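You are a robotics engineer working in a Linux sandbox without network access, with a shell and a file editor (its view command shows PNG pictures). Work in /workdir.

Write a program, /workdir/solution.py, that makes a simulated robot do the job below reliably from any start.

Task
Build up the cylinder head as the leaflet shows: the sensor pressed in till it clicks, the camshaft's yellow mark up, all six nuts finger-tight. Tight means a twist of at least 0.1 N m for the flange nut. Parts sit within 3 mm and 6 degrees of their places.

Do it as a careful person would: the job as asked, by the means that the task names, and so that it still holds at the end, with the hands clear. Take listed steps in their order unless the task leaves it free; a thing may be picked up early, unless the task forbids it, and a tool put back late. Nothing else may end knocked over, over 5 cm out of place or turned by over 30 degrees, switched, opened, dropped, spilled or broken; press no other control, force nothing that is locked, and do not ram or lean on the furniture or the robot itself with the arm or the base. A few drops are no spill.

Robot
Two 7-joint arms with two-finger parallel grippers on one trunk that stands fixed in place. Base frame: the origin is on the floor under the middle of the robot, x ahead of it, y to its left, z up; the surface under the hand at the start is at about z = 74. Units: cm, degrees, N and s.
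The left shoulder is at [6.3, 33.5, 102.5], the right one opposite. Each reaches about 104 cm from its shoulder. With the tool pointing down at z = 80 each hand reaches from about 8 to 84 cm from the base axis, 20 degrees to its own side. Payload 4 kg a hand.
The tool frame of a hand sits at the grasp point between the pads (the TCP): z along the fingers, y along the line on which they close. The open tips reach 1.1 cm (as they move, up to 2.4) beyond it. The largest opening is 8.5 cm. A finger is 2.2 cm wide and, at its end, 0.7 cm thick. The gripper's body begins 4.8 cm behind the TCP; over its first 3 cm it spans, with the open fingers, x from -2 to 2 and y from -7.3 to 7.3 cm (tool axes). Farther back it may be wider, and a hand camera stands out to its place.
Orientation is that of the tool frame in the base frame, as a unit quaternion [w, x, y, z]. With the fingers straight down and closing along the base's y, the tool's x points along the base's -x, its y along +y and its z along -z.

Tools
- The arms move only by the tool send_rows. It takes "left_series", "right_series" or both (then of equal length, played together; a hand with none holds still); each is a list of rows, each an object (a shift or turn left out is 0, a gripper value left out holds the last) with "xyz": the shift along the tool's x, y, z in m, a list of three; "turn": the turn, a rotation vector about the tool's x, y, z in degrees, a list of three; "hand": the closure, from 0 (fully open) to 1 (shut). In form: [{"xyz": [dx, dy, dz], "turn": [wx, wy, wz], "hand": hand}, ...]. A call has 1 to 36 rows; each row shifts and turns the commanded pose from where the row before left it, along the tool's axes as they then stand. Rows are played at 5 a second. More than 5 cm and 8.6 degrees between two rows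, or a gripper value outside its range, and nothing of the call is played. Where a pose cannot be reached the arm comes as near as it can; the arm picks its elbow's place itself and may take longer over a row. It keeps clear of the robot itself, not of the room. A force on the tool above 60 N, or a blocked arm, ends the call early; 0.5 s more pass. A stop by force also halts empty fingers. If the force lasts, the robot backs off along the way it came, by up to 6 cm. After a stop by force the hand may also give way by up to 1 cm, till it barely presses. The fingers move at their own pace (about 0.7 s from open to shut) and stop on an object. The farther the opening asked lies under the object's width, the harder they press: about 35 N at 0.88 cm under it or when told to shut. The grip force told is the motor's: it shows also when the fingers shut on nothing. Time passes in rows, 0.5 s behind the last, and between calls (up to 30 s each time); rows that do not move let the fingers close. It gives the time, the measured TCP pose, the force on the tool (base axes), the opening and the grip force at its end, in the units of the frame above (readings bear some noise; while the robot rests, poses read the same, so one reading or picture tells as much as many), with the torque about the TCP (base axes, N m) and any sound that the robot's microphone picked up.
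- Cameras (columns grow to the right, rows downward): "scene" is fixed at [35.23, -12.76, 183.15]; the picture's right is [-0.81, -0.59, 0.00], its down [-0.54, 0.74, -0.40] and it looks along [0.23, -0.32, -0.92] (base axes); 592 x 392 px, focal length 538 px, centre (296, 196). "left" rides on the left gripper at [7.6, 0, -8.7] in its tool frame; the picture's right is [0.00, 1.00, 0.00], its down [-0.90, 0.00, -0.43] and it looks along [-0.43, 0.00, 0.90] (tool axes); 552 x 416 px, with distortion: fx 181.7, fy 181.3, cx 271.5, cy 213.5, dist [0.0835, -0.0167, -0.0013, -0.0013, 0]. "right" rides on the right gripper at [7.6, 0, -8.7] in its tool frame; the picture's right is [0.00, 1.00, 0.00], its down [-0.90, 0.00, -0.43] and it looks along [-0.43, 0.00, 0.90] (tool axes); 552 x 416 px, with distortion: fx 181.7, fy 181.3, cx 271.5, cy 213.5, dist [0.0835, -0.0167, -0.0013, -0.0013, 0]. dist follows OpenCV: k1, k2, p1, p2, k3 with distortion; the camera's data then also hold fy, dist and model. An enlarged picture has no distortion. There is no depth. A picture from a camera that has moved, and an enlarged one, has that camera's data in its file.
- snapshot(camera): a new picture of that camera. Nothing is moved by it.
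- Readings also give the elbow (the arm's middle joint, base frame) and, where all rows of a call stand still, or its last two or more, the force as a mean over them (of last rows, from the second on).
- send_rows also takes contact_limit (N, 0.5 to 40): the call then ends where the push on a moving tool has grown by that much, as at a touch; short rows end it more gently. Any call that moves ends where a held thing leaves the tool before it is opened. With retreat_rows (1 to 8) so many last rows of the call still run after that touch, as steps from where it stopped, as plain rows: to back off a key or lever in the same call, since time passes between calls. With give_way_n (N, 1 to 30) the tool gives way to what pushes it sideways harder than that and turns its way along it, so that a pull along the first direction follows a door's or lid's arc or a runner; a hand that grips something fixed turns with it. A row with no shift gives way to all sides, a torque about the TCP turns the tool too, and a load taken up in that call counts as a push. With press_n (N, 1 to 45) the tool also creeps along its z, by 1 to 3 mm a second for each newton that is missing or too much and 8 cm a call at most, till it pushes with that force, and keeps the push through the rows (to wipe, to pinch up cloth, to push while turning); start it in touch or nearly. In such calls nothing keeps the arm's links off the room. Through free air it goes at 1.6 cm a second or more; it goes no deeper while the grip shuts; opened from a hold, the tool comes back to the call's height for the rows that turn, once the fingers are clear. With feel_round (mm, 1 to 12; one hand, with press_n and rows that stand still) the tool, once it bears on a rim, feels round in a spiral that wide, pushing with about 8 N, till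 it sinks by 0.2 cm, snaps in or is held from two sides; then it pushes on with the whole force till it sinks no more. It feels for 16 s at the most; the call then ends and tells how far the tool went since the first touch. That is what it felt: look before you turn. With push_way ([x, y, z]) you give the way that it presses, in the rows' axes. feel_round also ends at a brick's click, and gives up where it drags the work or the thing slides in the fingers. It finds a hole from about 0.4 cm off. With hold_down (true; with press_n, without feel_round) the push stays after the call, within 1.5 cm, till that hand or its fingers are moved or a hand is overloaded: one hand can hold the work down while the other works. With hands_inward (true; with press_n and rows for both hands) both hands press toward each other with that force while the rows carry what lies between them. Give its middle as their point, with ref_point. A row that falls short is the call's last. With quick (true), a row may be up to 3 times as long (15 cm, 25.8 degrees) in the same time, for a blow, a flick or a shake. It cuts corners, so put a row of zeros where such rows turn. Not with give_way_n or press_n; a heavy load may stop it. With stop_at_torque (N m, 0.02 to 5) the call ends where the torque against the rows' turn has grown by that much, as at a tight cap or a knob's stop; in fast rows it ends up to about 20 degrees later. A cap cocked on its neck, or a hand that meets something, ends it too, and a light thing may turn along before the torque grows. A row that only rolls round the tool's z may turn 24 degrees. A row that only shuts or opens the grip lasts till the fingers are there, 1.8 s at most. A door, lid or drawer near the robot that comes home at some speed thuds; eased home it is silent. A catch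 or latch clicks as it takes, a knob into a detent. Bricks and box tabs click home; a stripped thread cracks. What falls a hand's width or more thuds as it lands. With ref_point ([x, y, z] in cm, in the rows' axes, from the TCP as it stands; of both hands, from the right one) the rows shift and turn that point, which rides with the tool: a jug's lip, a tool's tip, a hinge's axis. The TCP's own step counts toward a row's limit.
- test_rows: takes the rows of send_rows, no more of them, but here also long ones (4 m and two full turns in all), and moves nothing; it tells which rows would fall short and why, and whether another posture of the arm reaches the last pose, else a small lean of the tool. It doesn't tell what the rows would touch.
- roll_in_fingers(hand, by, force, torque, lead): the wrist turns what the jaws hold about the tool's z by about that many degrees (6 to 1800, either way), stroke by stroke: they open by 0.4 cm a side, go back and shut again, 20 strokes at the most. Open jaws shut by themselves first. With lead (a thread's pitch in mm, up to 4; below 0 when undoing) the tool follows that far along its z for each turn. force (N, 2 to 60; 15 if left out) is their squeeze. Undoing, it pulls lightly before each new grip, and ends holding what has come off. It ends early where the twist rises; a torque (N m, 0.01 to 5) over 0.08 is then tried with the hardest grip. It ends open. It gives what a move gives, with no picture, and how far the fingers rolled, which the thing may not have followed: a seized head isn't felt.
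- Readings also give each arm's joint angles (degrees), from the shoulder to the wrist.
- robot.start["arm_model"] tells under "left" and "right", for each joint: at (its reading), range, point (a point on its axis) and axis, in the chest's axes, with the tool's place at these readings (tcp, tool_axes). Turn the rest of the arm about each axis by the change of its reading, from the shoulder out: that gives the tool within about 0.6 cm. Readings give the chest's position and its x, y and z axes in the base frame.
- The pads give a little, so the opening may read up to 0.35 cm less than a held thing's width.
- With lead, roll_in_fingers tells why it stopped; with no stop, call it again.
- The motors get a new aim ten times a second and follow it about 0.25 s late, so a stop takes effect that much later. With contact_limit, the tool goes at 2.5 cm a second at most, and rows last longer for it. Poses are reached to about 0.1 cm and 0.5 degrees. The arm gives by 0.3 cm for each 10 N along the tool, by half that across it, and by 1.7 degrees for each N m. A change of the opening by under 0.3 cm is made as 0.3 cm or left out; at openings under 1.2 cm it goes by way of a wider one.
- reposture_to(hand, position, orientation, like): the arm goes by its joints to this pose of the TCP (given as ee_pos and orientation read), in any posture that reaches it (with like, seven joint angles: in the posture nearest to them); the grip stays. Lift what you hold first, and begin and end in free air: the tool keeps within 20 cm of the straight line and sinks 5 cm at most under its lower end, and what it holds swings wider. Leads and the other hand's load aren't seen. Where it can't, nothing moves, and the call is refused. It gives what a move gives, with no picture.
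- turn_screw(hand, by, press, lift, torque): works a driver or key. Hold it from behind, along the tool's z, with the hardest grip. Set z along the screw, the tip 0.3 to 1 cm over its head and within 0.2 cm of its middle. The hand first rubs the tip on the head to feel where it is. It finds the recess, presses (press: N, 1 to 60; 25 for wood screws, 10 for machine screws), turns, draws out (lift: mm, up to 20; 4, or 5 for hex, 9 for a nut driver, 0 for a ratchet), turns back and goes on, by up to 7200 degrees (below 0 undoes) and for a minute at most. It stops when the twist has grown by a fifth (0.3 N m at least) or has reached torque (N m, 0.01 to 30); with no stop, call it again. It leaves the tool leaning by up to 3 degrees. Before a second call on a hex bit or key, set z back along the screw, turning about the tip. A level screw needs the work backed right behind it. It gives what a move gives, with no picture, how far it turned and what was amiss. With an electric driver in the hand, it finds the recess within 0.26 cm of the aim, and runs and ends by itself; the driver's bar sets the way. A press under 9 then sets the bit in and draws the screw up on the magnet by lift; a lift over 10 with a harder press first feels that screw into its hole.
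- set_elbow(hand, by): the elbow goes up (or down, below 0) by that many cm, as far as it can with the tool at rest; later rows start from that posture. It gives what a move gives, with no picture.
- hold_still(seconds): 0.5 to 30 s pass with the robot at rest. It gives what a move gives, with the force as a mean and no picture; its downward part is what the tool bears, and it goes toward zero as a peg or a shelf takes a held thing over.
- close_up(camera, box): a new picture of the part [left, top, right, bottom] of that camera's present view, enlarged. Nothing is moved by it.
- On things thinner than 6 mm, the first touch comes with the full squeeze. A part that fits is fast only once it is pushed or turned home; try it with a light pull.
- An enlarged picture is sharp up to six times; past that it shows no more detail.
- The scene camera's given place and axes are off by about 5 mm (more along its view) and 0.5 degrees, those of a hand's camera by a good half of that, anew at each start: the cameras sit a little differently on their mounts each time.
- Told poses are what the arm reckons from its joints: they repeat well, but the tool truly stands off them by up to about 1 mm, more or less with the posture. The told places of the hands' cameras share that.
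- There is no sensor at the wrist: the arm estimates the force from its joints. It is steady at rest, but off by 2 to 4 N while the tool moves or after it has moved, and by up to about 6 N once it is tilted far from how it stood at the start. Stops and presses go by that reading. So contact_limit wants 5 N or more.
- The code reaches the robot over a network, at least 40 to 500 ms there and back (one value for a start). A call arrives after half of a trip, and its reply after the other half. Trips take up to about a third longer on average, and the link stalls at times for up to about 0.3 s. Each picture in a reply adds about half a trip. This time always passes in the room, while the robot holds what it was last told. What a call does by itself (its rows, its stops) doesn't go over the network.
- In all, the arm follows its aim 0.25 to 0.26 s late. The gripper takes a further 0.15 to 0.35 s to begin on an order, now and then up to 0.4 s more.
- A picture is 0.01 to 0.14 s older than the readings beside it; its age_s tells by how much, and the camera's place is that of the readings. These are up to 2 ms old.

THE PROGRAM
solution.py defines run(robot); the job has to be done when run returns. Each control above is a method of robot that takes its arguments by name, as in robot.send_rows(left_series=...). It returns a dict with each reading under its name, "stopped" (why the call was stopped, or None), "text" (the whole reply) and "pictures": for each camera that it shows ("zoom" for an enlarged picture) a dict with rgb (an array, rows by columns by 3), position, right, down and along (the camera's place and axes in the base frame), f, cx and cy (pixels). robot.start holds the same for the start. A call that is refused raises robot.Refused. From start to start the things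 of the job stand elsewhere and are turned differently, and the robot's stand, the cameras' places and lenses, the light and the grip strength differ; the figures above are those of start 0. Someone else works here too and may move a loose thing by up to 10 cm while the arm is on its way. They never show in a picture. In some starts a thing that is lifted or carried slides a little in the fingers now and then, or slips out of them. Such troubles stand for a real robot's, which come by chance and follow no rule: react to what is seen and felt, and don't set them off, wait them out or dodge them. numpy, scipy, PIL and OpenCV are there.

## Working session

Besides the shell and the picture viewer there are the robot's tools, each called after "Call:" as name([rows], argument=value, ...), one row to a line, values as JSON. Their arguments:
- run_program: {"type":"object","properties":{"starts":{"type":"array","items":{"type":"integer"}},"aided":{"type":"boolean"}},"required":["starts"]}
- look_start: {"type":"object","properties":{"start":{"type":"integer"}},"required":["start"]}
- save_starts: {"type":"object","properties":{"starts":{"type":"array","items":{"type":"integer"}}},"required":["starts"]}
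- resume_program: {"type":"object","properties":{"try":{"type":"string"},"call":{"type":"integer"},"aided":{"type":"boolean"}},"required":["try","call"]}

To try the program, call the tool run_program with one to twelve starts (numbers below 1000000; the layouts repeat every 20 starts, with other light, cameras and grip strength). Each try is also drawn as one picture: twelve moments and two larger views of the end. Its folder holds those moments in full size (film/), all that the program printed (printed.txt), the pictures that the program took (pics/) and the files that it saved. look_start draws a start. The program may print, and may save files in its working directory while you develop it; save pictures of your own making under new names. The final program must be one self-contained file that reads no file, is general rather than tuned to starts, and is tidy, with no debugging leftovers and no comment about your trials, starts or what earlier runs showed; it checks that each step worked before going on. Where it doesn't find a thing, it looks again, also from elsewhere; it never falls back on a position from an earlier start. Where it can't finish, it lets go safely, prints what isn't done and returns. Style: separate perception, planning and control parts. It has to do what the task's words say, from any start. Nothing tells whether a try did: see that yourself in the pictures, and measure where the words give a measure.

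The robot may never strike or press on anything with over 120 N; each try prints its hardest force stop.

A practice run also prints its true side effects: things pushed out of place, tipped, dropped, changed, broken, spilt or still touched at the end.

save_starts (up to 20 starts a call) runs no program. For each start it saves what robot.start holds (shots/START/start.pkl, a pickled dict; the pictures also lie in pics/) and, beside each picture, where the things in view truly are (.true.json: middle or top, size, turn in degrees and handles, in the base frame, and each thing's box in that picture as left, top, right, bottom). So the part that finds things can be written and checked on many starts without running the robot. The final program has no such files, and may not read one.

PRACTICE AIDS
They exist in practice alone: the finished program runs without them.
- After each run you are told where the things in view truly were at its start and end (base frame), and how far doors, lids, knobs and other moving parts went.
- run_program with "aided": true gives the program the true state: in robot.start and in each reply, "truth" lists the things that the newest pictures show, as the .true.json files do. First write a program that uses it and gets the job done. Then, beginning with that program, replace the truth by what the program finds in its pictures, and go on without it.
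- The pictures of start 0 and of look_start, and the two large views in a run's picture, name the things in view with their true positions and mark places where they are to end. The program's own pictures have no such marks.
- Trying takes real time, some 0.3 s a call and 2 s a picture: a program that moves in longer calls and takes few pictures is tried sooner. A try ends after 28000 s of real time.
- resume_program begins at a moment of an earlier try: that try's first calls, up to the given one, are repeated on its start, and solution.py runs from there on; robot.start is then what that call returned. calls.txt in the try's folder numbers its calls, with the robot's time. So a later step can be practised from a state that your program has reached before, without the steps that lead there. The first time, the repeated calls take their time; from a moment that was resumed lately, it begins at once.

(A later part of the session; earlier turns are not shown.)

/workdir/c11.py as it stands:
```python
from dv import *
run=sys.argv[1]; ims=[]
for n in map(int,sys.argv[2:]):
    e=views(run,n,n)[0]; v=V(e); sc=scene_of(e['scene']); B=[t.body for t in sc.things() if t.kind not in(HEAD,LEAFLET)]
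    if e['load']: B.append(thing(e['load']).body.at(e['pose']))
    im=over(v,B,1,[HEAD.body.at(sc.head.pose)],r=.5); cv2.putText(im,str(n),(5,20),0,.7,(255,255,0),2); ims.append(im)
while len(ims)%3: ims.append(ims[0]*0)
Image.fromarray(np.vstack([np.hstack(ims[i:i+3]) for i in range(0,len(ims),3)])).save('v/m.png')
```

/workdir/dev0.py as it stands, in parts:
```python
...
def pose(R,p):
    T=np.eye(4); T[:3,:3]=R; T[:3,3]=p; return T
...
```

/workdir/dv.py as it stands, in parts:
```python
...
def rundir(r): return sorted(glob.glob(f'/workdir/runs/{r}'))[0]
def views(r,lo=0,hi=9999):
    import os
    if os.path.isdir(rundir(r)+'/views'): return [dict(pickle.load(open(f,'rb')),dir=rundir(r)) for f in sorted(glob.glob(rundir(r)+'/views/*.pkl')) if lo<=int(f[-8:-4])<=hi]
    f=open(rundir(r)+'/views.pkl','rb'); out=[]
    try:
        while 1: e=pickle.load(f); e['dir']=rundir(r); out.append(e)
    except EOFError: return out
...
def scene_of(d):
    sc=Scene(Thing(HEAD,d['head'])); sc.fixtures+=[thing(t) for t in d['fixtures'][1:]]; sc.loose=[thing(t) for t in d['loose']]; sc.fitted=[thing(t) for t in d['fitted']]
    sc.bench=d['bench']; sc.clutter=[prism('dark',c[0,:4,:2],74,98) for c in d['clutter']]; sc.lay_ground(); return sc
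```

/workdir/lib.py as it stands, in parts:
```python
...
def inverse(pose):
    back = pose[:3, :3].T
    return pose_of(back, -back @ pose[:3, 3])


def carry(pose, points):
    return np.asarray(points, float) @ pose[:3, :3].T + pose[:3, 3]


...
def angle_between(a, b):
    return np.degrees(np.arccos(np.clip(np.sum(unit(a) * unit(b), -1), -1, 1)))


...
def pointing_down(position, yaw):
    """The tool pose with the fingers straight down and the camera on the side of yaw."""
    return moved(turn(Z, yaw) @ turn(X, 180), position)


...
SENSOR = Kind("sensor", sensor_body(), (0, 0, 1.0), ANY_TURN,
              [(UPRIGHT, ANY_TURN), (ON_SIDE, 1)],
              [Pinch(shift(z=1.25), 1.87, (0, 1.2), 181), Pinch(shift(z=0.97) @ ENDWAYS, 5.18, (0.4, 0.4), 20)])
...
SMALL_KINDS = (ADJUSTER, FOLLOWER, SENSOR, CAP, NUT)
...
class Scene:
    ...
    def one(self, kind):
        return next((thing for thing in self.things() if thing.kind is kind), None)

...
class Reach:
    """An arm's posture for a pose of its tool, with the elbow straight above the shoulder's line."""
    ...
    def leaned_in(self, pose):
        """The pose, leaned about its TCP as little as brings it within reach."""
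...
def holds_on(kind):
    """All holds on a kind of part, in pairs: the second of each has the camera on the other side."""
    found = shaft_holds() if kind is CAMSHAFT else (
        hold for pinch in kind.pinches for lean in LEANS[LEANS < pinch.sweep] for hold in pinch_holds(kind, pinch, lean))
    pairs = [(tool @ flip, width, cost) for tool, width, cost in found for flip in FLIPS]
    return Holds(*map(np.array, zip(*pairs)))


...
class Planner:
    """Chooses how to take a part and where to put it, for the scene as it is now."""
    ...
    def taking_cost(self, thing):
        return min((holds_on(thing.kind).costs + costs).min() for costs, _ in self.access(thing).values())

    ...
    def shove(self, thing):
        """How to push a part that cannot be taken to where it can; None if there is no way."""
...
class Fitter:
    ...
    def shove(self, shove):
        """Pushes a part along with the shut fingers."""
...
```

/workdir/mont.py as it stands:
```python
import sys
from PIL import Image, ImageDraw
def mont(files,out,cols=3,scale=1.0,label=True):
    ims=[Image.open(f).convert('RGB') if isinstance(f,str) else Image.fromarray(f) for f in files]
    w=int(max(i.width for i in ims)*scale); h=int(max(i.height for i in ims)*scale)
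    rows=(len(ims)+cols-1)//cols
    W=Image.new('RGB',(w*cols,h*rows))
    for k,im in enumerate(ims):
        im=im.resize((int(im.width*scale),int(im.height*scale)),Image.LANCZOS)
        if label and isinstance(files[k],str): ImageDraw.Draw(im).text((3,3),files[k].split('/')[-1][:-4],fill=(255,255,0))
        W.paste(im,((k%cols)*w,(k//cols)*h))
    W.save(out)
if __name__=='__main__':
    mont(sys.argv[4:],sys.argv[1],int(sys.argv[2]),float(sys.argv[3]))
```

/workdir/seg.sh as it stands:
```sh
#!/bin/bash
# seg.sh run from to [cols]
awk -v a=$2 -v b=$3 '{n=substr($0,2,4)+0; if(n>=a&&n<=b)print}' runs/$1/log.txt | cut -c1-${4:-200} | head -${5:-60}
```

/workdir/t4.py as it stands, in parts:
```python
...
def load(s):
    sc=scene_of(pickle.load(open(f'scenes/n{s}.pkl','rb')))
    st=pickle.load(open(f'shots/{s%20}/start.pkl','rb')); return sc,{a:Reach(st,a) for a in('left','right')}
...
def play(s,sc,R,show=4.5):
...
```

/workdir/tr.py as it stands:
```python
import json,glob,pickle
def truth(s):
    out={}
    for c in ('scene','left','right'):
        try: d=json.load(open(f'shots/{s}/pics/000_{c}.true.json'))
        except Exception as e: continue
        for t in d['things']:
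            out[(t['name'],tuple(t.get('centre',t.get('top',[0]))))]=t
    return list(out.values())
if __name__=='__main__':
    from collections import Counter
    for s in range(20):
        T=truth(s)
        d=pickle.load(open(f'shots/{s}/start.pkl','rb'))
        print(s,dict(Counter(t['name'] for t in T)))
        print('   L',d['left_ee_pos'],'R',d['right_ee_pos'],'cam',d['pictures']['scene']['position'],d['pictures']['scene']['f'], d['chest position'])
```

```bash
cd /workdir; for r in runs/027_*; do echo == $r $(tail -1 $r/log.txt | cut -c1-100); grep -E 'TROUBLE|SLID|SHOVE|HAUL|searched|Traceback' $r/log.txt | cut -c1-190 | head -12; done; dmesg 2>/dev/null | tail -5; free -m
```

```text
== runs/027_start61 [ 373 986.6] END real 2698 cpu 363
[ 247  686.8] TROUBLE grasp the sensor is not where it was
[ 255  696.4]   searched 1 lacks False ['sensor[-9.95, 8.1, 0.94] up[-1.0, -0.0, 0.0] s0.67']
[ 265  721.9] TROUBLE choose there is no way to take the sensor
[ 273  736.9]   searched 1 lacks False ['sensor[-9.88, 8.15, 0.94] up[-1.0, -0.0, 0.0] s0.64']
[ 283  762.0] TROUBLE choose there is no way to take the sensor
[ 290  777.4]   searched 1 lacks False ['sensor[-9.94, 8.2, 0.94] up[-1.0, -0.0, -0.0] s0.69']
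[ 300  802.4] TROUBLE choose there is no way to take the sensor
[ 308  817.7]   searched 1 lacks False ['sensor[-9.93, 8.14, 0.94] up[-1.0, -0.0, 0.0] s0.65']
[ 318  843.4] TROUBLE choose there is no way to take the sensor
[ 325  859.0]   searched 1 lacks False ['sensor[-9.89, 8.18, 0.94] up[-1.0, -0.0, 0.0] s0.65']
[ 335  884.0] TROUBLE choose there is no way to take the sensor
[ 342  899.7]   searched 1 lacks False ['sensor[-9.84, 8.15, 0.94] up[-1.0, -0.0, 0.0] s0.66']
== runs/027_start62 [ 465 2040.6] END real 3908 cpu 273
== runs/027_start65 [ 459 1845.4] END real 3754 cpu 270
[  92  132.5]   searched 1 lacks False ['adjuster[-13.28, -15.62, 1.6] up[0.0, -0.0, 1.0] s0.71']
[ 225  398.6] TROUBLE grasp the fingers did not close on the camshaft
[ 231  405.8]   searched 1 lacks False ['camshaft[22.86, 2.53, 4.1] up[-0.0, -0.01, 1.0] s0.65']
== runs/027_start69 [ 504 2173.1] END real 4027 cpu 271
[ 152  289.4] TROUBLE cross stopped in row 6 (right hand): the held thing left the tool; the commanded pose is now the measured one
[ 161  315.8]   searched 1 lacks False ['cap[7.24, 13.01, 1.0] up[0.0, 0.0, 1.0] s0.98', 'nut[14.84, 16.05, 0.5] up[-0.0, 0.0, 1.0] s0.89', 'follower[7.58, 17.8, 0.65] up[-0.0, -0.0, 1.0] s0
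== runs/027_start73 [ 542 2202.7] END real 4191 cpu 328
[ 105  197.8] TROUBLE grasp the roller follower is not where it was
[ 113  204.7]   searched 1 lacks False ['follower[-6.22, -8.78, 0.7] up[1.0, -0.0, -0.0] s0.94', 'nut[4.34, -13.15, 0.5] up[-0.0, -0.0, 1.0] s0.81', 'follower[1.47, -10.57, 0.65] up[-0.0, 0.
[ 235  541.8] TROUBLE cross stopped in row 7 (left hand): the held thing left the tool; the commanded pose is now the measured one
[ 242  550.8]   searched 1 lacks False ['sensor[-36.93, 5.73, 0.94] up[-1.0, 0.0, -0.0] s0.64']
[ 301  672.4] TROUBLE inspect the camshaft does not sit in its place
[ 306  679.9]   searched 1 lacks False ['nut[4.3, -13.18, 0.5] up[-0.0, 0.0, 1.0] s0.93']
== runs/027_start75 [ 497 2106.7] END real 4003 cpu 290
[ 210  487.0] TROUBLE grasp the sensor is not where it was
[ 217  495.1]   searched 1 lacks False ['sensor[-7.79, 16.24, 0.94] up[-1.0, 0.0, 0.0] s0.74']
== runs/027_start84 [ 160 284.2] looked follower[-24.93, -12.28, 0.7] up[-1.0, 0.0, 0.0] s0.90 => ['follower[-24.93,
== runs/027_start98 [ 166 324.8] seated s 0.8 [-0.02, 0.04, -0.0, -0.36, -0.04, 0.14]
[ 124  246.4] TROUBLE cross stopped in row 11 (left hand): the held thing left the tool; the commanded pose is now the measured one
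[ 130  254.9]   searched 1 lacks False ['adjuster[-13.83, 5.26, 3.1] up[0.0, -0.0, 1.0] s0.44']
               total        used        free      shared  buff/cache   available
Mem:            3984         292        3777          13          77        3692
Swap:              0           0           0
```

```bash
cd /workdir && for r in 027_start84 027_start98 020_start40 020_start44; do echo == $r; ls -la --time-style=full-iso runs/$r | awk '{print $5,$7,$9}' | tr '\n' ';' | cut -c1-400; echo; tail -2 runs/$r/log.txt | cut -c1-150; tail -2 runs/$r/calls.txt 2>/dev/null| cut -c1-150; done; ls -la --time-style=full-iso runs/027_start6*/log.txt runs/027_start6*/start.pkl | awk '{print $7,$9}'
```

```text
== 027_start84
  ;4096 22:50:59.361445024 .;4096 22:50:14.737443142 ..;12288 22:55:15.940027847 .link;8914 22:55:16.173455856 log.txt;4096 22:55:15.938921206 pics;0 22:49:41.326293373 printed.txt;5305 22:50:59.363018759 scene.pkl;88 22:49:41.057641101 solution.py;2080924 22:49:41.733840344 start.pkl;4096 22:55:15.957455847 views;

[ 158  263.2]   seated s 0.81 [-0.01, -0.06, -0.04, -0.16, 0.04, 0.19]
[ 160  284.2]   looked follower[-24.93, -12.28, 0.7] up[-1.0, 0.0, 0.0] s0.90 => ['follower[-24.93, -12.28, 0.7] up[-1.0, 0.0, 0.0] s0.90']
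== 027_start98
  ;4096 22:50:32.173443877 .;4096 22:50:14.737443142 ..;12288 22:55:23.313456157 .link;9847 22:55:23.517456166 log.txt;4096 22:55:23.313132091 pics;0 22:49:31.859456682 printed.txt;5098 22:50:32.175110903 scene.pkl;88 22:49:31.552476422 solution.py;2080918 22:49:32.330725959 start.pkl;4096 22:55:23.353456159 views;

[ 166  324.8]   offset r [0.04, 0.01, -0.01]
[ 166  324.8]   seated s 0.8 [-0.02, 0.04, -0.0, -0.36, -0.04, 0.14]
== 020_start40
  ;4096 10:34:55.091582249 .;4096 22:50:14.737443142 ..;9105 05:55:08.034412242 log.txt;0 05:48:41.462398113 printed.txt;5138 05:49:49.346400594 scene.pkl;88 05:48:41.083560112 solution.py;2080912 05:48:42.270398143 start.pkl;17791898 05:55:07.618412227 views.pkl;

[ 179  370.8]   head s 0.85 963 [0.01, 0.0, 0.01, -0.0, 0.01, 0.05]
[ 179  370.8]   seated s 0.8 [-0.0, -0.01, 0.02, 0.04, -0.17, 0.07]
== 020_start44
  ;4096 10:34:55.023582246 .;4096 22:50:14.737443142 ..;9233 06:24:11.062475948 log.txt;0 05:48:56.767323467 printed.txt;7349 05:51:58.927657630 scene.pkl;88 05:48:56.453298616 solution.py;2080924 05:48:57.593548118 start.pkl;

[ 276  505.0]   head s 0.84 624 [0.03, -0.01, 0.0, -0.0, -0.01, -0.03]
[ 276  505.0]   seated s 0.8 [-0.01, -0.01, 0.04, -0.21, -0.13, -0.03]
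23:34:40.111709583 runs/027_start61/log.txt
22:49:42.298022028 runs/027_start61/start.pkl
23:54:48.522925666 runs/027_start62/log.txt
22:49:40.494537488 runs/027_start62/start.pkl
23:52:47.409541819 runs/027_start65/log.txt
22:50:13.192933925 runs/027_start65/start.pkl
23:57:11.061612544 runs/027_start69/log.txt
22:50:04.358190926 runs/027_start69/start.pkl
```

```bash
cd /workdir && ./seg.sh 027_start61 228 266 190 45 | grep -v -e reposture -e set_elbow; python3 c11.py 027_start61 $(ls runs/027_start61/views | sed 's/.pkl//' | awk '$1+0>=243 && $1+0<=262 {print $1+0}' | head -6)
```

```text
[ 229  633.5]   lower True [0.05, -0.0, 0.02]
[ 231  637.1]   PUT follower seat [3.5, 0.0, 8.2]
[ 234  641.6]   head s 0.81 845 [-0.03, -0.0, -0.01, 0.01, 0.01, -0.01]
[ 234  641.6]   offset r [-0.06, 0.06, 0.05]
[ 234  641.6]   seated s 0.77 [-0.01, 0.02, -0.01, -0.23, 0.25, 0.13]
[ 236  645.0]   head s 0.81 770 [0.0, 0.02, 0.01, 0.0, 0.01, -0.04]
[ 236  645.0]   offset r [-0.06, 0.04, 0.04]
[ 236  645.0]   seated s 0.78 [-0.03, 0.0, -0.01, -0.41, 0.17, 0.18]
[ 238  648.7]   head s 0.8 814 [-0.04, 0.02, -0.0, 0.0, 0.01, 0.03]
[ 238  648.7]   offset r [-0.02, 0.02, 0.04]
[ 238  648.7]   seated s 0.73 [0.0, -0.01, 0.05, 0.17, 0.25, -0.06]
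[ 240  652.4]   head s 0.81 741 [0.02, -0.0, -0.01, 0.0, 0.01, 0.01]
[ 240  652.4]   offset r [-0.04, 0.02, 0.05]
[ 240  652.4]   seated s 0.77 [-0.01, 0.02, 0.02, 0.27, 0.23, -0.25]
[ 245  676.0]   looked sensor[-19.25, 10.24, 0.93] up[-1.0, -0.0, 0.0] s0.85 => ['sensor[-19.25, 10.24, 0.94] up[-1.0, -0.0, 0.0] s0.85']
[ 245  676.0] TAKE l sensor[-19.25, 10.24, 0.94] up[-1.0, -0.0, 0.0] s0.85 cost 8.25 w 1.9 lean 7 8 hold [1.74, 0.0, 2.11] -> [-0.5, -11.13, 0.94]
[ 247  686.8]   lying None s 0.01 187
[ 247  686.8] TROUBLE grasp the sensor is not where it was
[ 250  692.3]   backed off [-18.6, 9.52, 9.84] load False
[ 255  696.4]   swept [-18.57, 9.59] 3
[ 255  696.4]   searched 1 lacks False ['sensor[-9.95, 8.1, 0.94] up[-1.0, -0.0, 0.0] s0.67']
[ 257  702.9]   head s 0.8 794 [-0.02, -0.04, -0.02, 0.0, 0.01, 0.2]
[ 257  702.9]   offset l [-0.01, 0.06, 0.02]
[ 257  702.9]   seated s 0.82 [-0.02, -0.02, 0.01, 0.08, 0.5, 0.47]
[ 259  706.3]   head s 0.85 851 [0.01, 0.0, -0.01, 0.01, 0.01, 0.18]
[ 259  706.3]   offset l [-0.02, 0.06, 0.03]
[ 259  706.3]   seated s 0.82 [0.02, 0.02, -0.01, -0.05, 0.21, 0.12]
[ 261  709.5]   head s 0.84 815 [0.0, 0.02, -0.01, 0.01, 0.01, 0.14]
[ 261  709.5]   offset l [-0.03, 0.04, 0.04]
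[ 261  709.5]   seated s 0.85 [-0.02, -0.02, -0.02, -0.33, 0.35, 0.29]
[ 263  712.7]   head s 0.84 855 [-0.03, 0.01, 0.0, 0.02, 0.01, 0.18]
[ 263  712.7]   offset l [0.0, 0.03, 0.03]
[ 263  712.7]   seated s 0.84 [0.01, 0.03, -0.08, 0.09, 0.19, -0.25]
[ 265  721.9]   looked sensor[-9.95, 8.1, 0.94] up[-1.0, -0.0, 0.0] s0.48 => ['sensor[-9.81, 8.09, 0.94] up[-1.0, -0.0, 0.0] s0.75']
[ 265  721.9] TROUBLE choose there is no way to take the sensor
```

View /workdir/v/m.png

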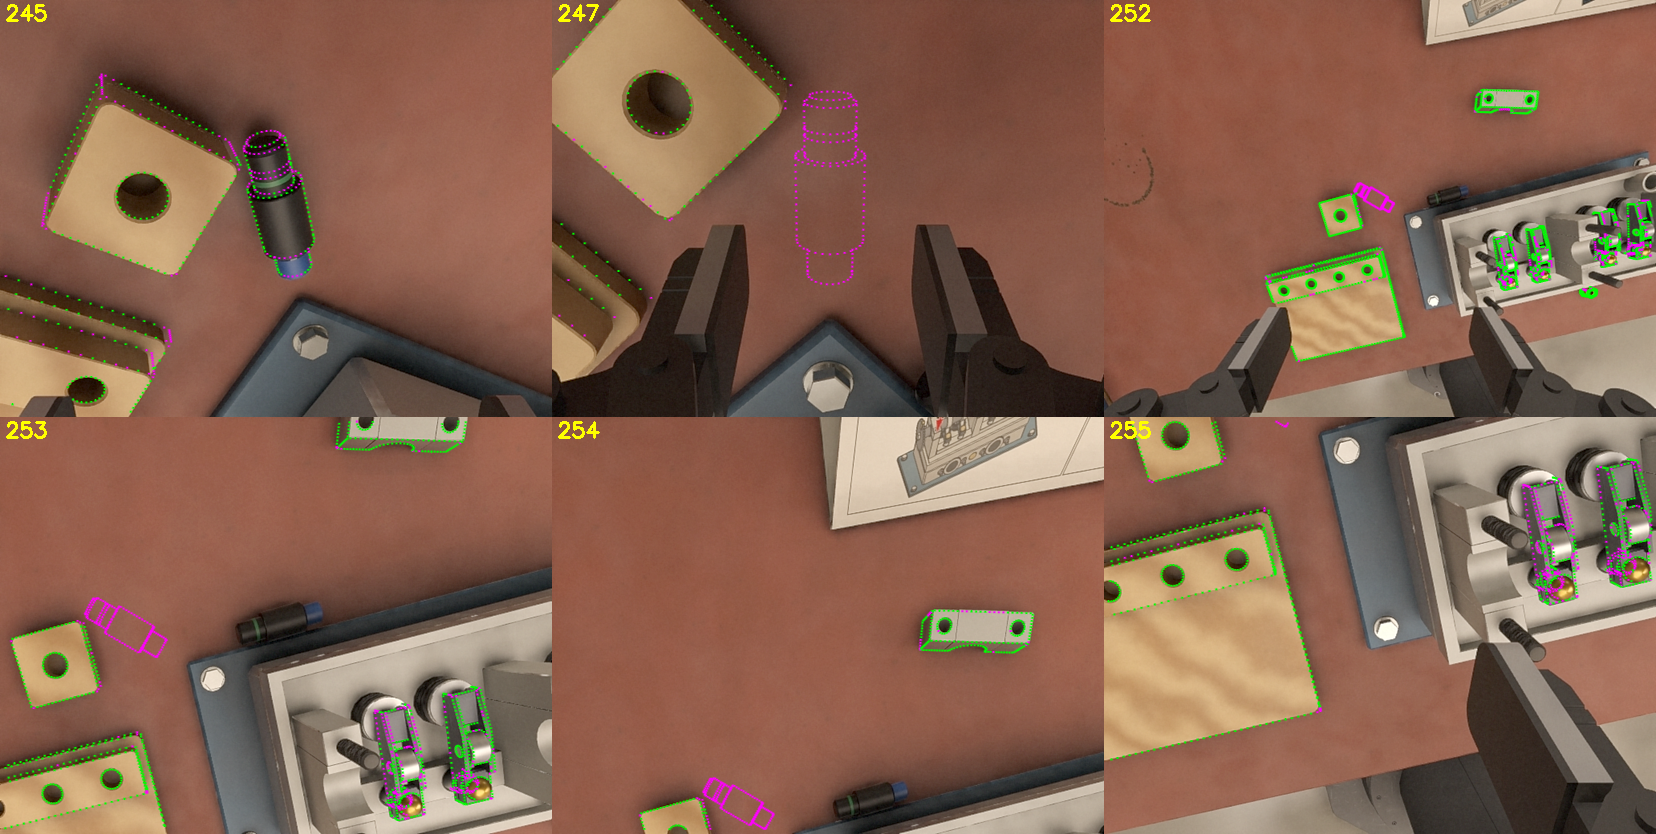

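```bash
cd /workdir && export OMP_NUM_THREADS=1 OPENBLAS_NUM_THREADS=1 && cat t4.py | cut -c1-200; cat > d3.py <<'E'
from dv import *
import resource
np.set_printoptions(suppress=True,precision=2,linewidth=200)
run='027_start61'
e=views(run,275,275)[0] if views(run,275,275) else views(run,274,283)[-1]
sc=scene_of(e['scene']); st=pickle.load(open(rundir(run)+'/start.pkl','rb'))
R={s:Reach(st,s) for s in('left','right')}
HH=lambda p:carry(inverse(sc.head.pose),p).round(2)
t=sc.one(SENSOR); print(t.middle,HH(t.middle),[ (s,r.shoulder,np.linalg.norm((t.middle-r.shoulder)[:2])) for s,r in R.items()])
for s,r in R.items():
    p=r.leaned_in(pointing_down(t.middle+2*Z,0)); print(s,'lean',angle_between(p[:3,2],-Z),sc.head.pose[:3,:3].T@p[:3,2])
P=Planner(sc,R,[]); t0=time.time()
print(P.taking_cost(t)); print(P.shove(t),time.time()-t0,resource.getrusage(0).ru_maxrss/1e3)
print({k.name:len(holds_on(k).costs) for k in SMALL_KINDS})
E
python3 d3.py
```

```text
from dv import *
from tr import truth
np.set_printoptions(suppress=True,precision=2,linewidth=200)
def load(s):
    sc=scene_of(pickle.load(open(f'scenes/n{s}.pkl','rb')))
    st=pickle.load(open(f'shots/{s%20}/start.pkl','rb')); return sc,{a:Reach(st,a) for a in('left','right')}
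L=lambda T:round(float(angle_between(T[:3,2],-Z)))
def play(s,sc,R,show=4.5):
    side='left'; t0=time.time(); n=0
    for seats in seats_in(sc.head.pose):
        for _ in range(len(seats)+5):
            if not seats: break
            t=time.time(); P=Planner(sc,R,[]); TH=[th for th in sc.loose if th.kind is seats[0].kind]
            o=TH and P.next_transfer(TH,seats,side); n+=1
            if not o:
                print(s,'NONE' if TH else 'missing',seats[0].kind.name,[(carry(inverse(sc.head.pose),x.middle).round(1),x.pose[2,:3].round(1)) for x in TH]); break
            side=o.side; st=not any(o.seat is x for x in seats)
            if o.cost>show: print(s,f'{o.thing.kind.name[-8:]:8}',carry(inverse(sc.head.pose),o.thing.middle).round().astype(int).tolist(),L(o.thing.pose@turn(X,180)),side[0],round(o.cost,1),o.width,L
            if st: o.thing.pose=o.seat.pose; continue
            sc.loose.remove(o.thing); sc.fitted.append(Thing(o.thing.kind,o.seat.pose)); seats[:]=[x for x in seats if x is not o.seat]
if __name__=='__main__':
    for s in ([0,1,2,6,7,8,9,10,11,12,13,14,15,16,17,18,19][int(sys.argv[1][1:])::2] if sys.argv[1][0]=='h' else map(int,sys.argv[1:])): play(s,*load(s),show=6)
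[74.27  6.44 74.94] [-9.88  8.15  0.94] [('left', array([  6.  ,  33.  , 102.47]), np.float64(73.25167203900271)), ('right', array([  5.98, -33.  , 102.47]), np.float64(78.8651898123845))]
left lean 0.854913277995839 [ 0.01  0.01 -1.  ]
right lean 11.204614495563755 [-0.1   0.17 -0.98]
inf
None 1.640777587890625 153.38
{'lash adjuster': 2032, 'roller follower': 9650, 'sensor': 1862, 'bearing cap': 4546, 'flange nut': 1112}
```

```bash
cd /workdir && F="grep -v -e reposture -e set_elbow -e offset -e head.s"; ./seg.sh 027_start65 218 246 200 60 | $F; echo; ./seg.sh 027_start73 283 325 200 80 | $F; echo; ./seg.sh 027_start98 114 160 230 80 | $F; echo;  ./seg.sh 027_start69 143 153 200 80 | $F; ./seg.sh 027_start73 226 236 200 80 | $F
```

```text
[ 218  385.2]   seated s 0.82 [0.01, -0.02, 0.1, -0.08, 0.15, 0.25]
[ 220  388.4]   looked camshaft[22.84, 2.47, 3.92] up[0.01, -0.0, 1.0] s0.71 => ['camshaft[22.84, 2.47, 3.92] up[0.01, -0.0, 1.0] s0.71']
[ 220  388.4] TAKE l camshaft[22.84, 2.47, 3.92] up[0.01, -0.0, 1.0] s0.71 cost 1.79 w 1.9 lean 4 4 hold [-5.25, -0.0, 1.24] -> [-0.0, 0.0, 11.3]
[ 222  392.4]   lying [-0.05, -0.11, 0.0, 0.0, 0.01, 0.24] s 0.89 389
[ 225  398.6] TROUBLE grasp the fingers did not close on the camshaft
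[ 228  403.0]   backed off [22.55, 5.13, 9.16] load False
[ 231  405.8]   swept [22.65, 5.12] 1
[ 231  405.8]   searched 1 lacks False ['camshaft[22.86, 2.53, 4.1] up[-0.0, -0.01, 1.0] s0.65']
[ 233  410.0]   seated s 0.83 [0.0, -0.02, -0.02, -0.3, 0.06, -0.07]
[ 235  412.4]   seated s 0.83 [0.01, -0.06, 0.01, -0.44, 0.18, -0.04]
[ 237  414.9]   seated s 0.78 [0.03, -0.03, -0.03, -0.3, -0.11, -0.38]
[ 239  417.3]   seated s 0.75 [0.05, -0.03, 0.05, 0.05, -0.08, 0.09]
[ 241  422.2]   looked camshaft[22.86, 2.57, 4.05] up[-0.0, -0.0, 1.0] s0.79 => ['camshaft[22.86, 2.57, 4.05] up[-0.0, -0.0, 1.0] s0.79']
[ 241  422.2] TAKE l camshaft[22.86, 2.57, 4.05] up[-0.0, -0.0, 1.0] s0.79 cost 1.96 w 1.9 lean 4 4 hold [5.25, -0.0, 1.24] -> [-0.0, 0.0, 11.3]
[ 243  426.6]   lying [0.04, 0.01, -0.0, -0.0, -0.01, 0.0] s 0.9 394

[ 283  633.6]   seated s 0.85 [-0.02, 0.02, -0.09, -0.36, 0.11, 0.3]
[ 285  636.6]   looked camshaft[22.97, 6.12, 4.02] up[0.01, 0.0, 1.0] s0.68 => ['camshaft[22.97, 6.12, 4.02] up[0.01, 0.0, 1.0] s0.68']
[ 285  636.6] TAKE r camshaft[22.97, 6.12, 4.02] up[0.01, 0.0, 1.0] s0.68 cost 2.0 w 1.9 lean 4 4 hold [-5.25, -0.0, 1.24] -> [0.0, 0.0, 11.3]
[ 287  640.4]   lying [-0.06, 0.01, 0.0, 0.0, 0.03, 0.12] s 0.91 391
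[ 291  648.8]   held w 1.88 F [-1.8, -0.7, -5.7] M [0.12, -0.35, -0.02]
[ 293  655.0]   inhand  s 0.73 [0.0, 0.02, 0.25, 0.49, 5.22, -0.1] true-fit [0.13, -0.06, -0.03] tilt 8
[ 295  662.3]   lower True [0.01, 0.02, -0.1]
[ 297  666.3]   PUT camshaft seat [0.0, 0.0, 11.3]
[ 299  669.0]   seated s 0.69 [-0.0, 0.05, -0.06, -5.3, -0.02, 0.05]
[ 301  672.4]   seated s 0.75 [-0.01, 0.04, -0.05, -5.27, -0.1, -0.04]
[ 301  672.4] TROUBLE inspect the camshaft does not sit in its place
[ 304  677.2]   backed off [1.61, -10.01, 35.79] load False
[ 306  679.9]   swept [1.93, -9.52] 0
[ 306  679.9]   searched 1 lacks False ['nut[4.3, -13.18, 0.5] up[-0.0, 0.0, 1.0] s0.93']
[ 308  684.0]   seated s 0.81 [0.02, -0.02, -0.01, -0.25, 0.06, 0.15]
[ 310  686.4]   seated s 0.77 [0.02, -0.02, -0.02, -0.16, -0.13, 0.25]
[ 312  689.1]   seated s 0.75 [0.02, -0.02, -0.04, -0.25, 0.24, -0.03]
[ 314  691.6]   seated s 0.74 [-0.01, 0.02, 0.04, 0.01, 0.01, 0.23]
[ 318  705.4]   looked camshaft[-2.51, 0.08, 11.22] up[0.0, -0.1, 0.99] s0.79 => ['camshaft[-2.51, 0.08, 11.22] up[0.0, -0.1, 0.99] s0.79']
[ 318  705.4] TAKE l camshaft[-2.51, 0.08, 11.22] up[0.0, -0.1, 0.99] s0.79 cost 1.57 w 1.9 lean 2 4 hold [5.25, 0.0, 1.24] -> [0.0, -0.0, 11.3]
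[ 320  709.3]   lying [-0.03, 0.01, 0.0, 0.0, 0.01, -0.02] s 0.8 372
[ 324  717.1]   held w 1.88 F [0.3, 0.2, -6.3] M [0.26, -0.01, -0.08]

[ 115  228.6]   seated s 0.83 [-0.0, 0.01, 0.06, -0.59, -0.1, 0.11]
[ 117  232.4]   looked follower[-38.79, 9.67, 0.65] up[0.0, -0.0, 1.0] s0.86 => ['follower[-38.79, 9.67, 0.65] up[0.0, -0.0, 1.0] s0.86']
[ 117  232.4] TAKE l follower[-38.79, 9.67, 0.65] up[0.0, -0.0, 1.0] s0.86 cost 1.74 w 5.9 lean 8 8 hold [-0.05, -0.0, 2.34] -> [-3.5, 0.0, 8.2]
[ 119  235.9]   lying [-0.02, 0.04, 0.0, -0.0, -0.0, -0.04] s 0.85 244
[ 123  243.3]   held w 5.88 F [0.5, 0.1, -0.1] M [-0.01, 0.1, -0.22]
[ 124  246.4]    . send_rows l 14  [-5.68, 0.61, 16.77] F [-0.4, -0.3, -0.7] w 0.0 stopped in row 11 (left hand): the held thing left the tool; 
[ 124  246.4] TROUBLE cross stopped in row 11 (left hand): the held thing left the tool; the commanded pose is now the measured one
[ 127  250.7]   backed off [-5.59, 0.58, 20.74] load False
[ 130  254.9]   swept [-5.63, 0.61] 1
[ 130  254.9]   searched 1 lacks False ['adjuster[-13.83, 5.26, 3.1] up[0.0, -0.0, 1.0] s0.44']
[ 132  258.3]   seated s 0.82 [-0.04, 0.03, -0.01, 0.09, -0.12, -0.17]
[ 134  261.5]   looked follower[-13.57, -10.49, 0.65] up[0.0, 0.0, 1.0] s0.84 => ['follower[-13.57, -10.49, 0.65] up[0.0, 0.0, 1.0] s0.84']
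[ 134  261.5] TAKE l follower[-13.57, -10.49, 0.65] up[0.0, 0.0, 1.0] s0.84 cost 1.94 w 5.9 lean 15 15 hold [-0.1, -0.0, 2.41] -> [7.0, -0.0, 8.2]
[ 136  265.1]   lying [-0.03, 0.03, -0.0, -0.0, -0.0, -0.07] s 0.85 250
[ 140  272.9]   held w 5.88 F [-1.3, 1.4, -0.2] M [-0.18, -0.27, -0.1]
[ 142  276.8]   inhand  s 0.78 [0.01, -0.01, 0.0, -0.32, 0.08, -0.02] true-fit [-0.01, 0.09, 0.03] tilt 0
[ 144  280.7]   lower True [0.01, 0.0, -0.01]
[ 146  283.3]   PUT follower seat [7.0, -0.0, 8.2]
[ 148  286.0]   seated s 0.82 [0.04, 0.03, 0.02, -0.36, -0.15, 0.07]
[ 150  291.5]   looked follower[-25.01, -14.26, 0.65] up[-0.0, 0.0, 1.0] s0.84 => ['follower[-25.01, -14.26, 0.65] up[-0.0, 0.0, 1.0] s0.84']
[ 150  291.5] TAKE r follower[-25.01, -14.26, 0.65] up[-0.0, 0.0, 1.0] s0.84 cost 2.28 w 5.9 lean 8 8 hold [-0.05, 0.0, 2.34] -> [3.5, 0.0, 8.2]
[ 153  302.6]   lying [0.01, -0.02, -0.0, 0.0, 0.0, -0.01] s 0.81 243
[ 157  310.2]   held w 5.88 F [-0.3, 2.3, -1.0] M [-0.48, 0.03, -0.2]
[ 159  313.8]   inhand  s 0.83 [0.02, 0.03, 0.0, 0.69, 0.26, 0.68] true-fit [0.01, -0.11, -0.02] tilt 0

[ 143  271.0]   PUT follower stop [9.67, 21.93, 0.0]
[ 145  276.1]   looked follower[9.61, 22.03, 0.65] up[0.0, 0.0, 1.0] s0.78 => ['follower[9.65, 22.0, 0.65] up[0.0, 0.0, 1.0] s0.80']
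[ 145  276.1] TAKE r follower[9.65, 22.0, 0.65] up[0.0, 0.0, 1.0] s0.80 cost 1.61 w 5.9 lean 8 8 hold [0.05, 0.0, 2.34] -> [-3.5, 0.0, 8.2]
[ 147  279.4]   lying [0.01, 0.03, -0.0, -0.0, -0.0, 0.04] s 0.8 235
[ 151  287.3]   held w 5.88 F [-0.3, 0.3, -0.9] M [0.1, -0.08, -0.01]
[ 152  289.4]    . send_rows r 22  [6.29, 16.05, 11.1] F [1.1, 0.2, 1.0] w 0.65 stopped in row 6 (right hand): the held thing left the tool; 
[ 152  289.4] TROUBLE cross stopped in row 6 (right hand): the held thing left the tool; the commanded pose is now the measured one
[ 228  522.6]   looked sensor[-22.13, 16.77, 0.94] up[-1.0, -0.0, 0.0] s0.71 => ['sensor[-22.13, 16.77, 0.94] up[-1.0, -0.0, 0.0] s0.71']
[ 228  522.6] TAKE l sensor[-22.13, 16.77, 0.94] up[-1.0, -0.0, 0.0] s0.71 cost 8.27 w 1.9 lean 15 15 hold [-0.71, -0.0, 1.78] -> [-43.4, -0.0, 0.94]
[ 230  532.4]   lying [0.05, -0.03, -0.0, 0.03, -0.0, 0.0] s 0.68 182
[ 234  539.7]   held w 1.88 F [1.5, 0.5, -0.2] M [-0.05, 0.22, -0.09]
[ 235  541.8]    . send_rows l 11  [-37.87, 4.36, 6.82] F [1.7, -0.6, 0.2] w 0.0 stopped in row 7 (left hand): the held thing left the tool;  
[ 235  541.8] TROUBLE cross stopped in row 7 (left hand): the held thing left the tool; the commanded pose is now the measured one
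```

```bash
cd /workdir && export OMP_NUM_THREADS=1 OPENBLAS_NUM_THREADS=1 && python3 - <<'E'
from dv import *
L=views('027_start98',128,135)
for e in L:
    sc=e['scene']; print(e['n'],[(carry(inverse(sc['head']),t['centre']).round(1).tolist(),t['tilt']) for t in e['truth'] or [] if 'foll' in t['name']])
print([(t[0][-6:],carry(inverse(sc['head']),t[1][:3,3]).round(1).tolist()) for t in sc['loose'] if t[0][:3] in('rol','las')])
E
python3 c11.py 027_start98 129 130 132
```

```text
129 [([-21.3, 6.2, 0.7], 90), ([-25.0, -14.3, 0.9], 0), ([-13.7, -10.5, 0.9], 0), ([-7.1, -0.0, 9.1], 0)]
130 [([-21.3, 6.2, 0.7], 90), ([-25.0, -14.3, 0.9], 0), ([-13.7, -10.5, 0.9], 0), ([-7.1, -0.0, 9.1], 0)]
132 [([-21.3, 6.2, 0.7], 90), ([-25.0, -14.3, 0.9], 0), ([-13.7, -10.5, 0.9], 0), ([-7.1, -0.0, 9.1], 0)]
134 [([-21.3, 6.2, 0.7], 90), ([-25.0, -14.3, 0.9], 0), ([-13.7, -10.5, 0.9], 0), ([-7.1, -0.0, 9.1], 0)]
[('llower', [-13.6, -10.5, 0.0]), ('llower', [-24.9, -14.2, -0.0]), ('llower', [-21.2, 7.0, 0.7]), ('juster', [-13.8, 5.3, 1.4]), ('juster', [-13.9, -5.2, 1.4])]
```

View /workdir/v/m.png

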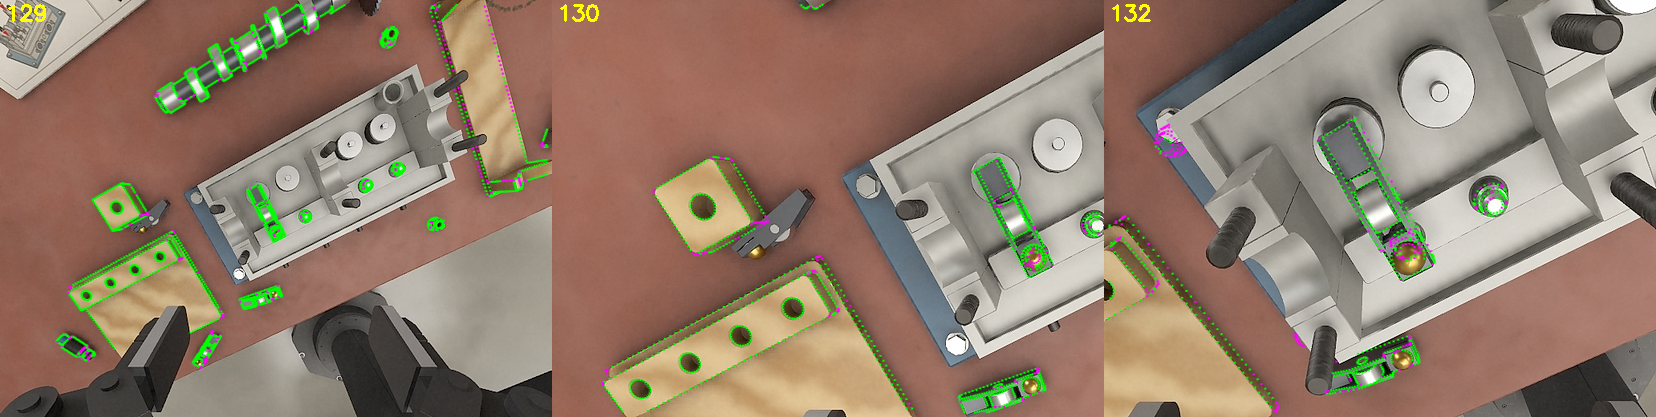

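```bash
cd /workdir && export OMP_NUM_THREADS=1 OPENBLAS_NUM_THREADS=1 && cat > d4.py <<'E'
from dv import *
import resource,t4,lib
run=sys.argv[1]
sc=scene_of(pickle.load(open(rundir(run)+'/scene.pkl','rb'))); st=pickle.load(open(rundir(run)+'/start.pkl','rb'))
R={s:Reach(st,s) for s in('left','right')}
f=Planner.next_transfer
def g(P,th,seats,u):
    t=time.time(); r=f(P,th,seats,u); print(seats[0].kind.name[-8:],len(P.accesses),round(time.time()-t,1),int(resource.getrusage(0).ru_maxrss/1e3),end=' | '); return r
Planner.next_transfer=g
t4.play(0,sc,R,99)
E
python3 d4.py 027_start84; echo; python3 c5.py 027_start98 s 130 | head -20; grep -n -i "bolt" src/10_models.py
```

```text
adjuster 8 0.6 130 | adjuster 6 0.3 137 | adjuster 4 0.2 137 | adjuster 2 0.1 137 | follower 8 0.8 141 | follower 6 0.1 150 | follower 4 0.1 150 | follower 722 17.7 2114 | follower 146 3.7 2114 | follower 2 0.1 2114 | sensor 170 6.0 2114 | sensor 2 0.1 2114 | camshaft 226 6.7 2114 | 0 NONE camshaft [(array([14.2, -2.2,  2.7]), array([-0.,  0.,  1.]))]
ring cap 8 0.5 2114 | ring cap 6 0.2 2114 | ring cap 4 0.1 2114 | ange nut 12 0.6 2114 | ange nut 10 0.4 2114 | ange nut 8 0.3 2114 | ange nut 6 0.2 2114 | ange nut 4 0.2 2114 | ange nut 2 0.1 2114 | 
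view 130
 recognise 2534 [222. 226.] -> llower[-21.2, 6.4, 0.7] up[-1.0, 0.0, 0.0] yaw-17 s0.83/204 True
 recognise 2192 [450. 394.] -> llower[-13.5, -10.5, 0.7] up[0.0, 0.0, 1.0] yaw83 s0.78/251 True
 recognise 455 [316. 186.] -> juster[-13.8, 5.3, 3.1] up[0.0, -0.0, 1.0] yaw111 s0.44/132 True
 recognise 386 [404. 343.] -> juster[-13.9, -5.2, 3.1] up[0.0, 0.0, 1.0] yaw99 s0.40/140 True
```

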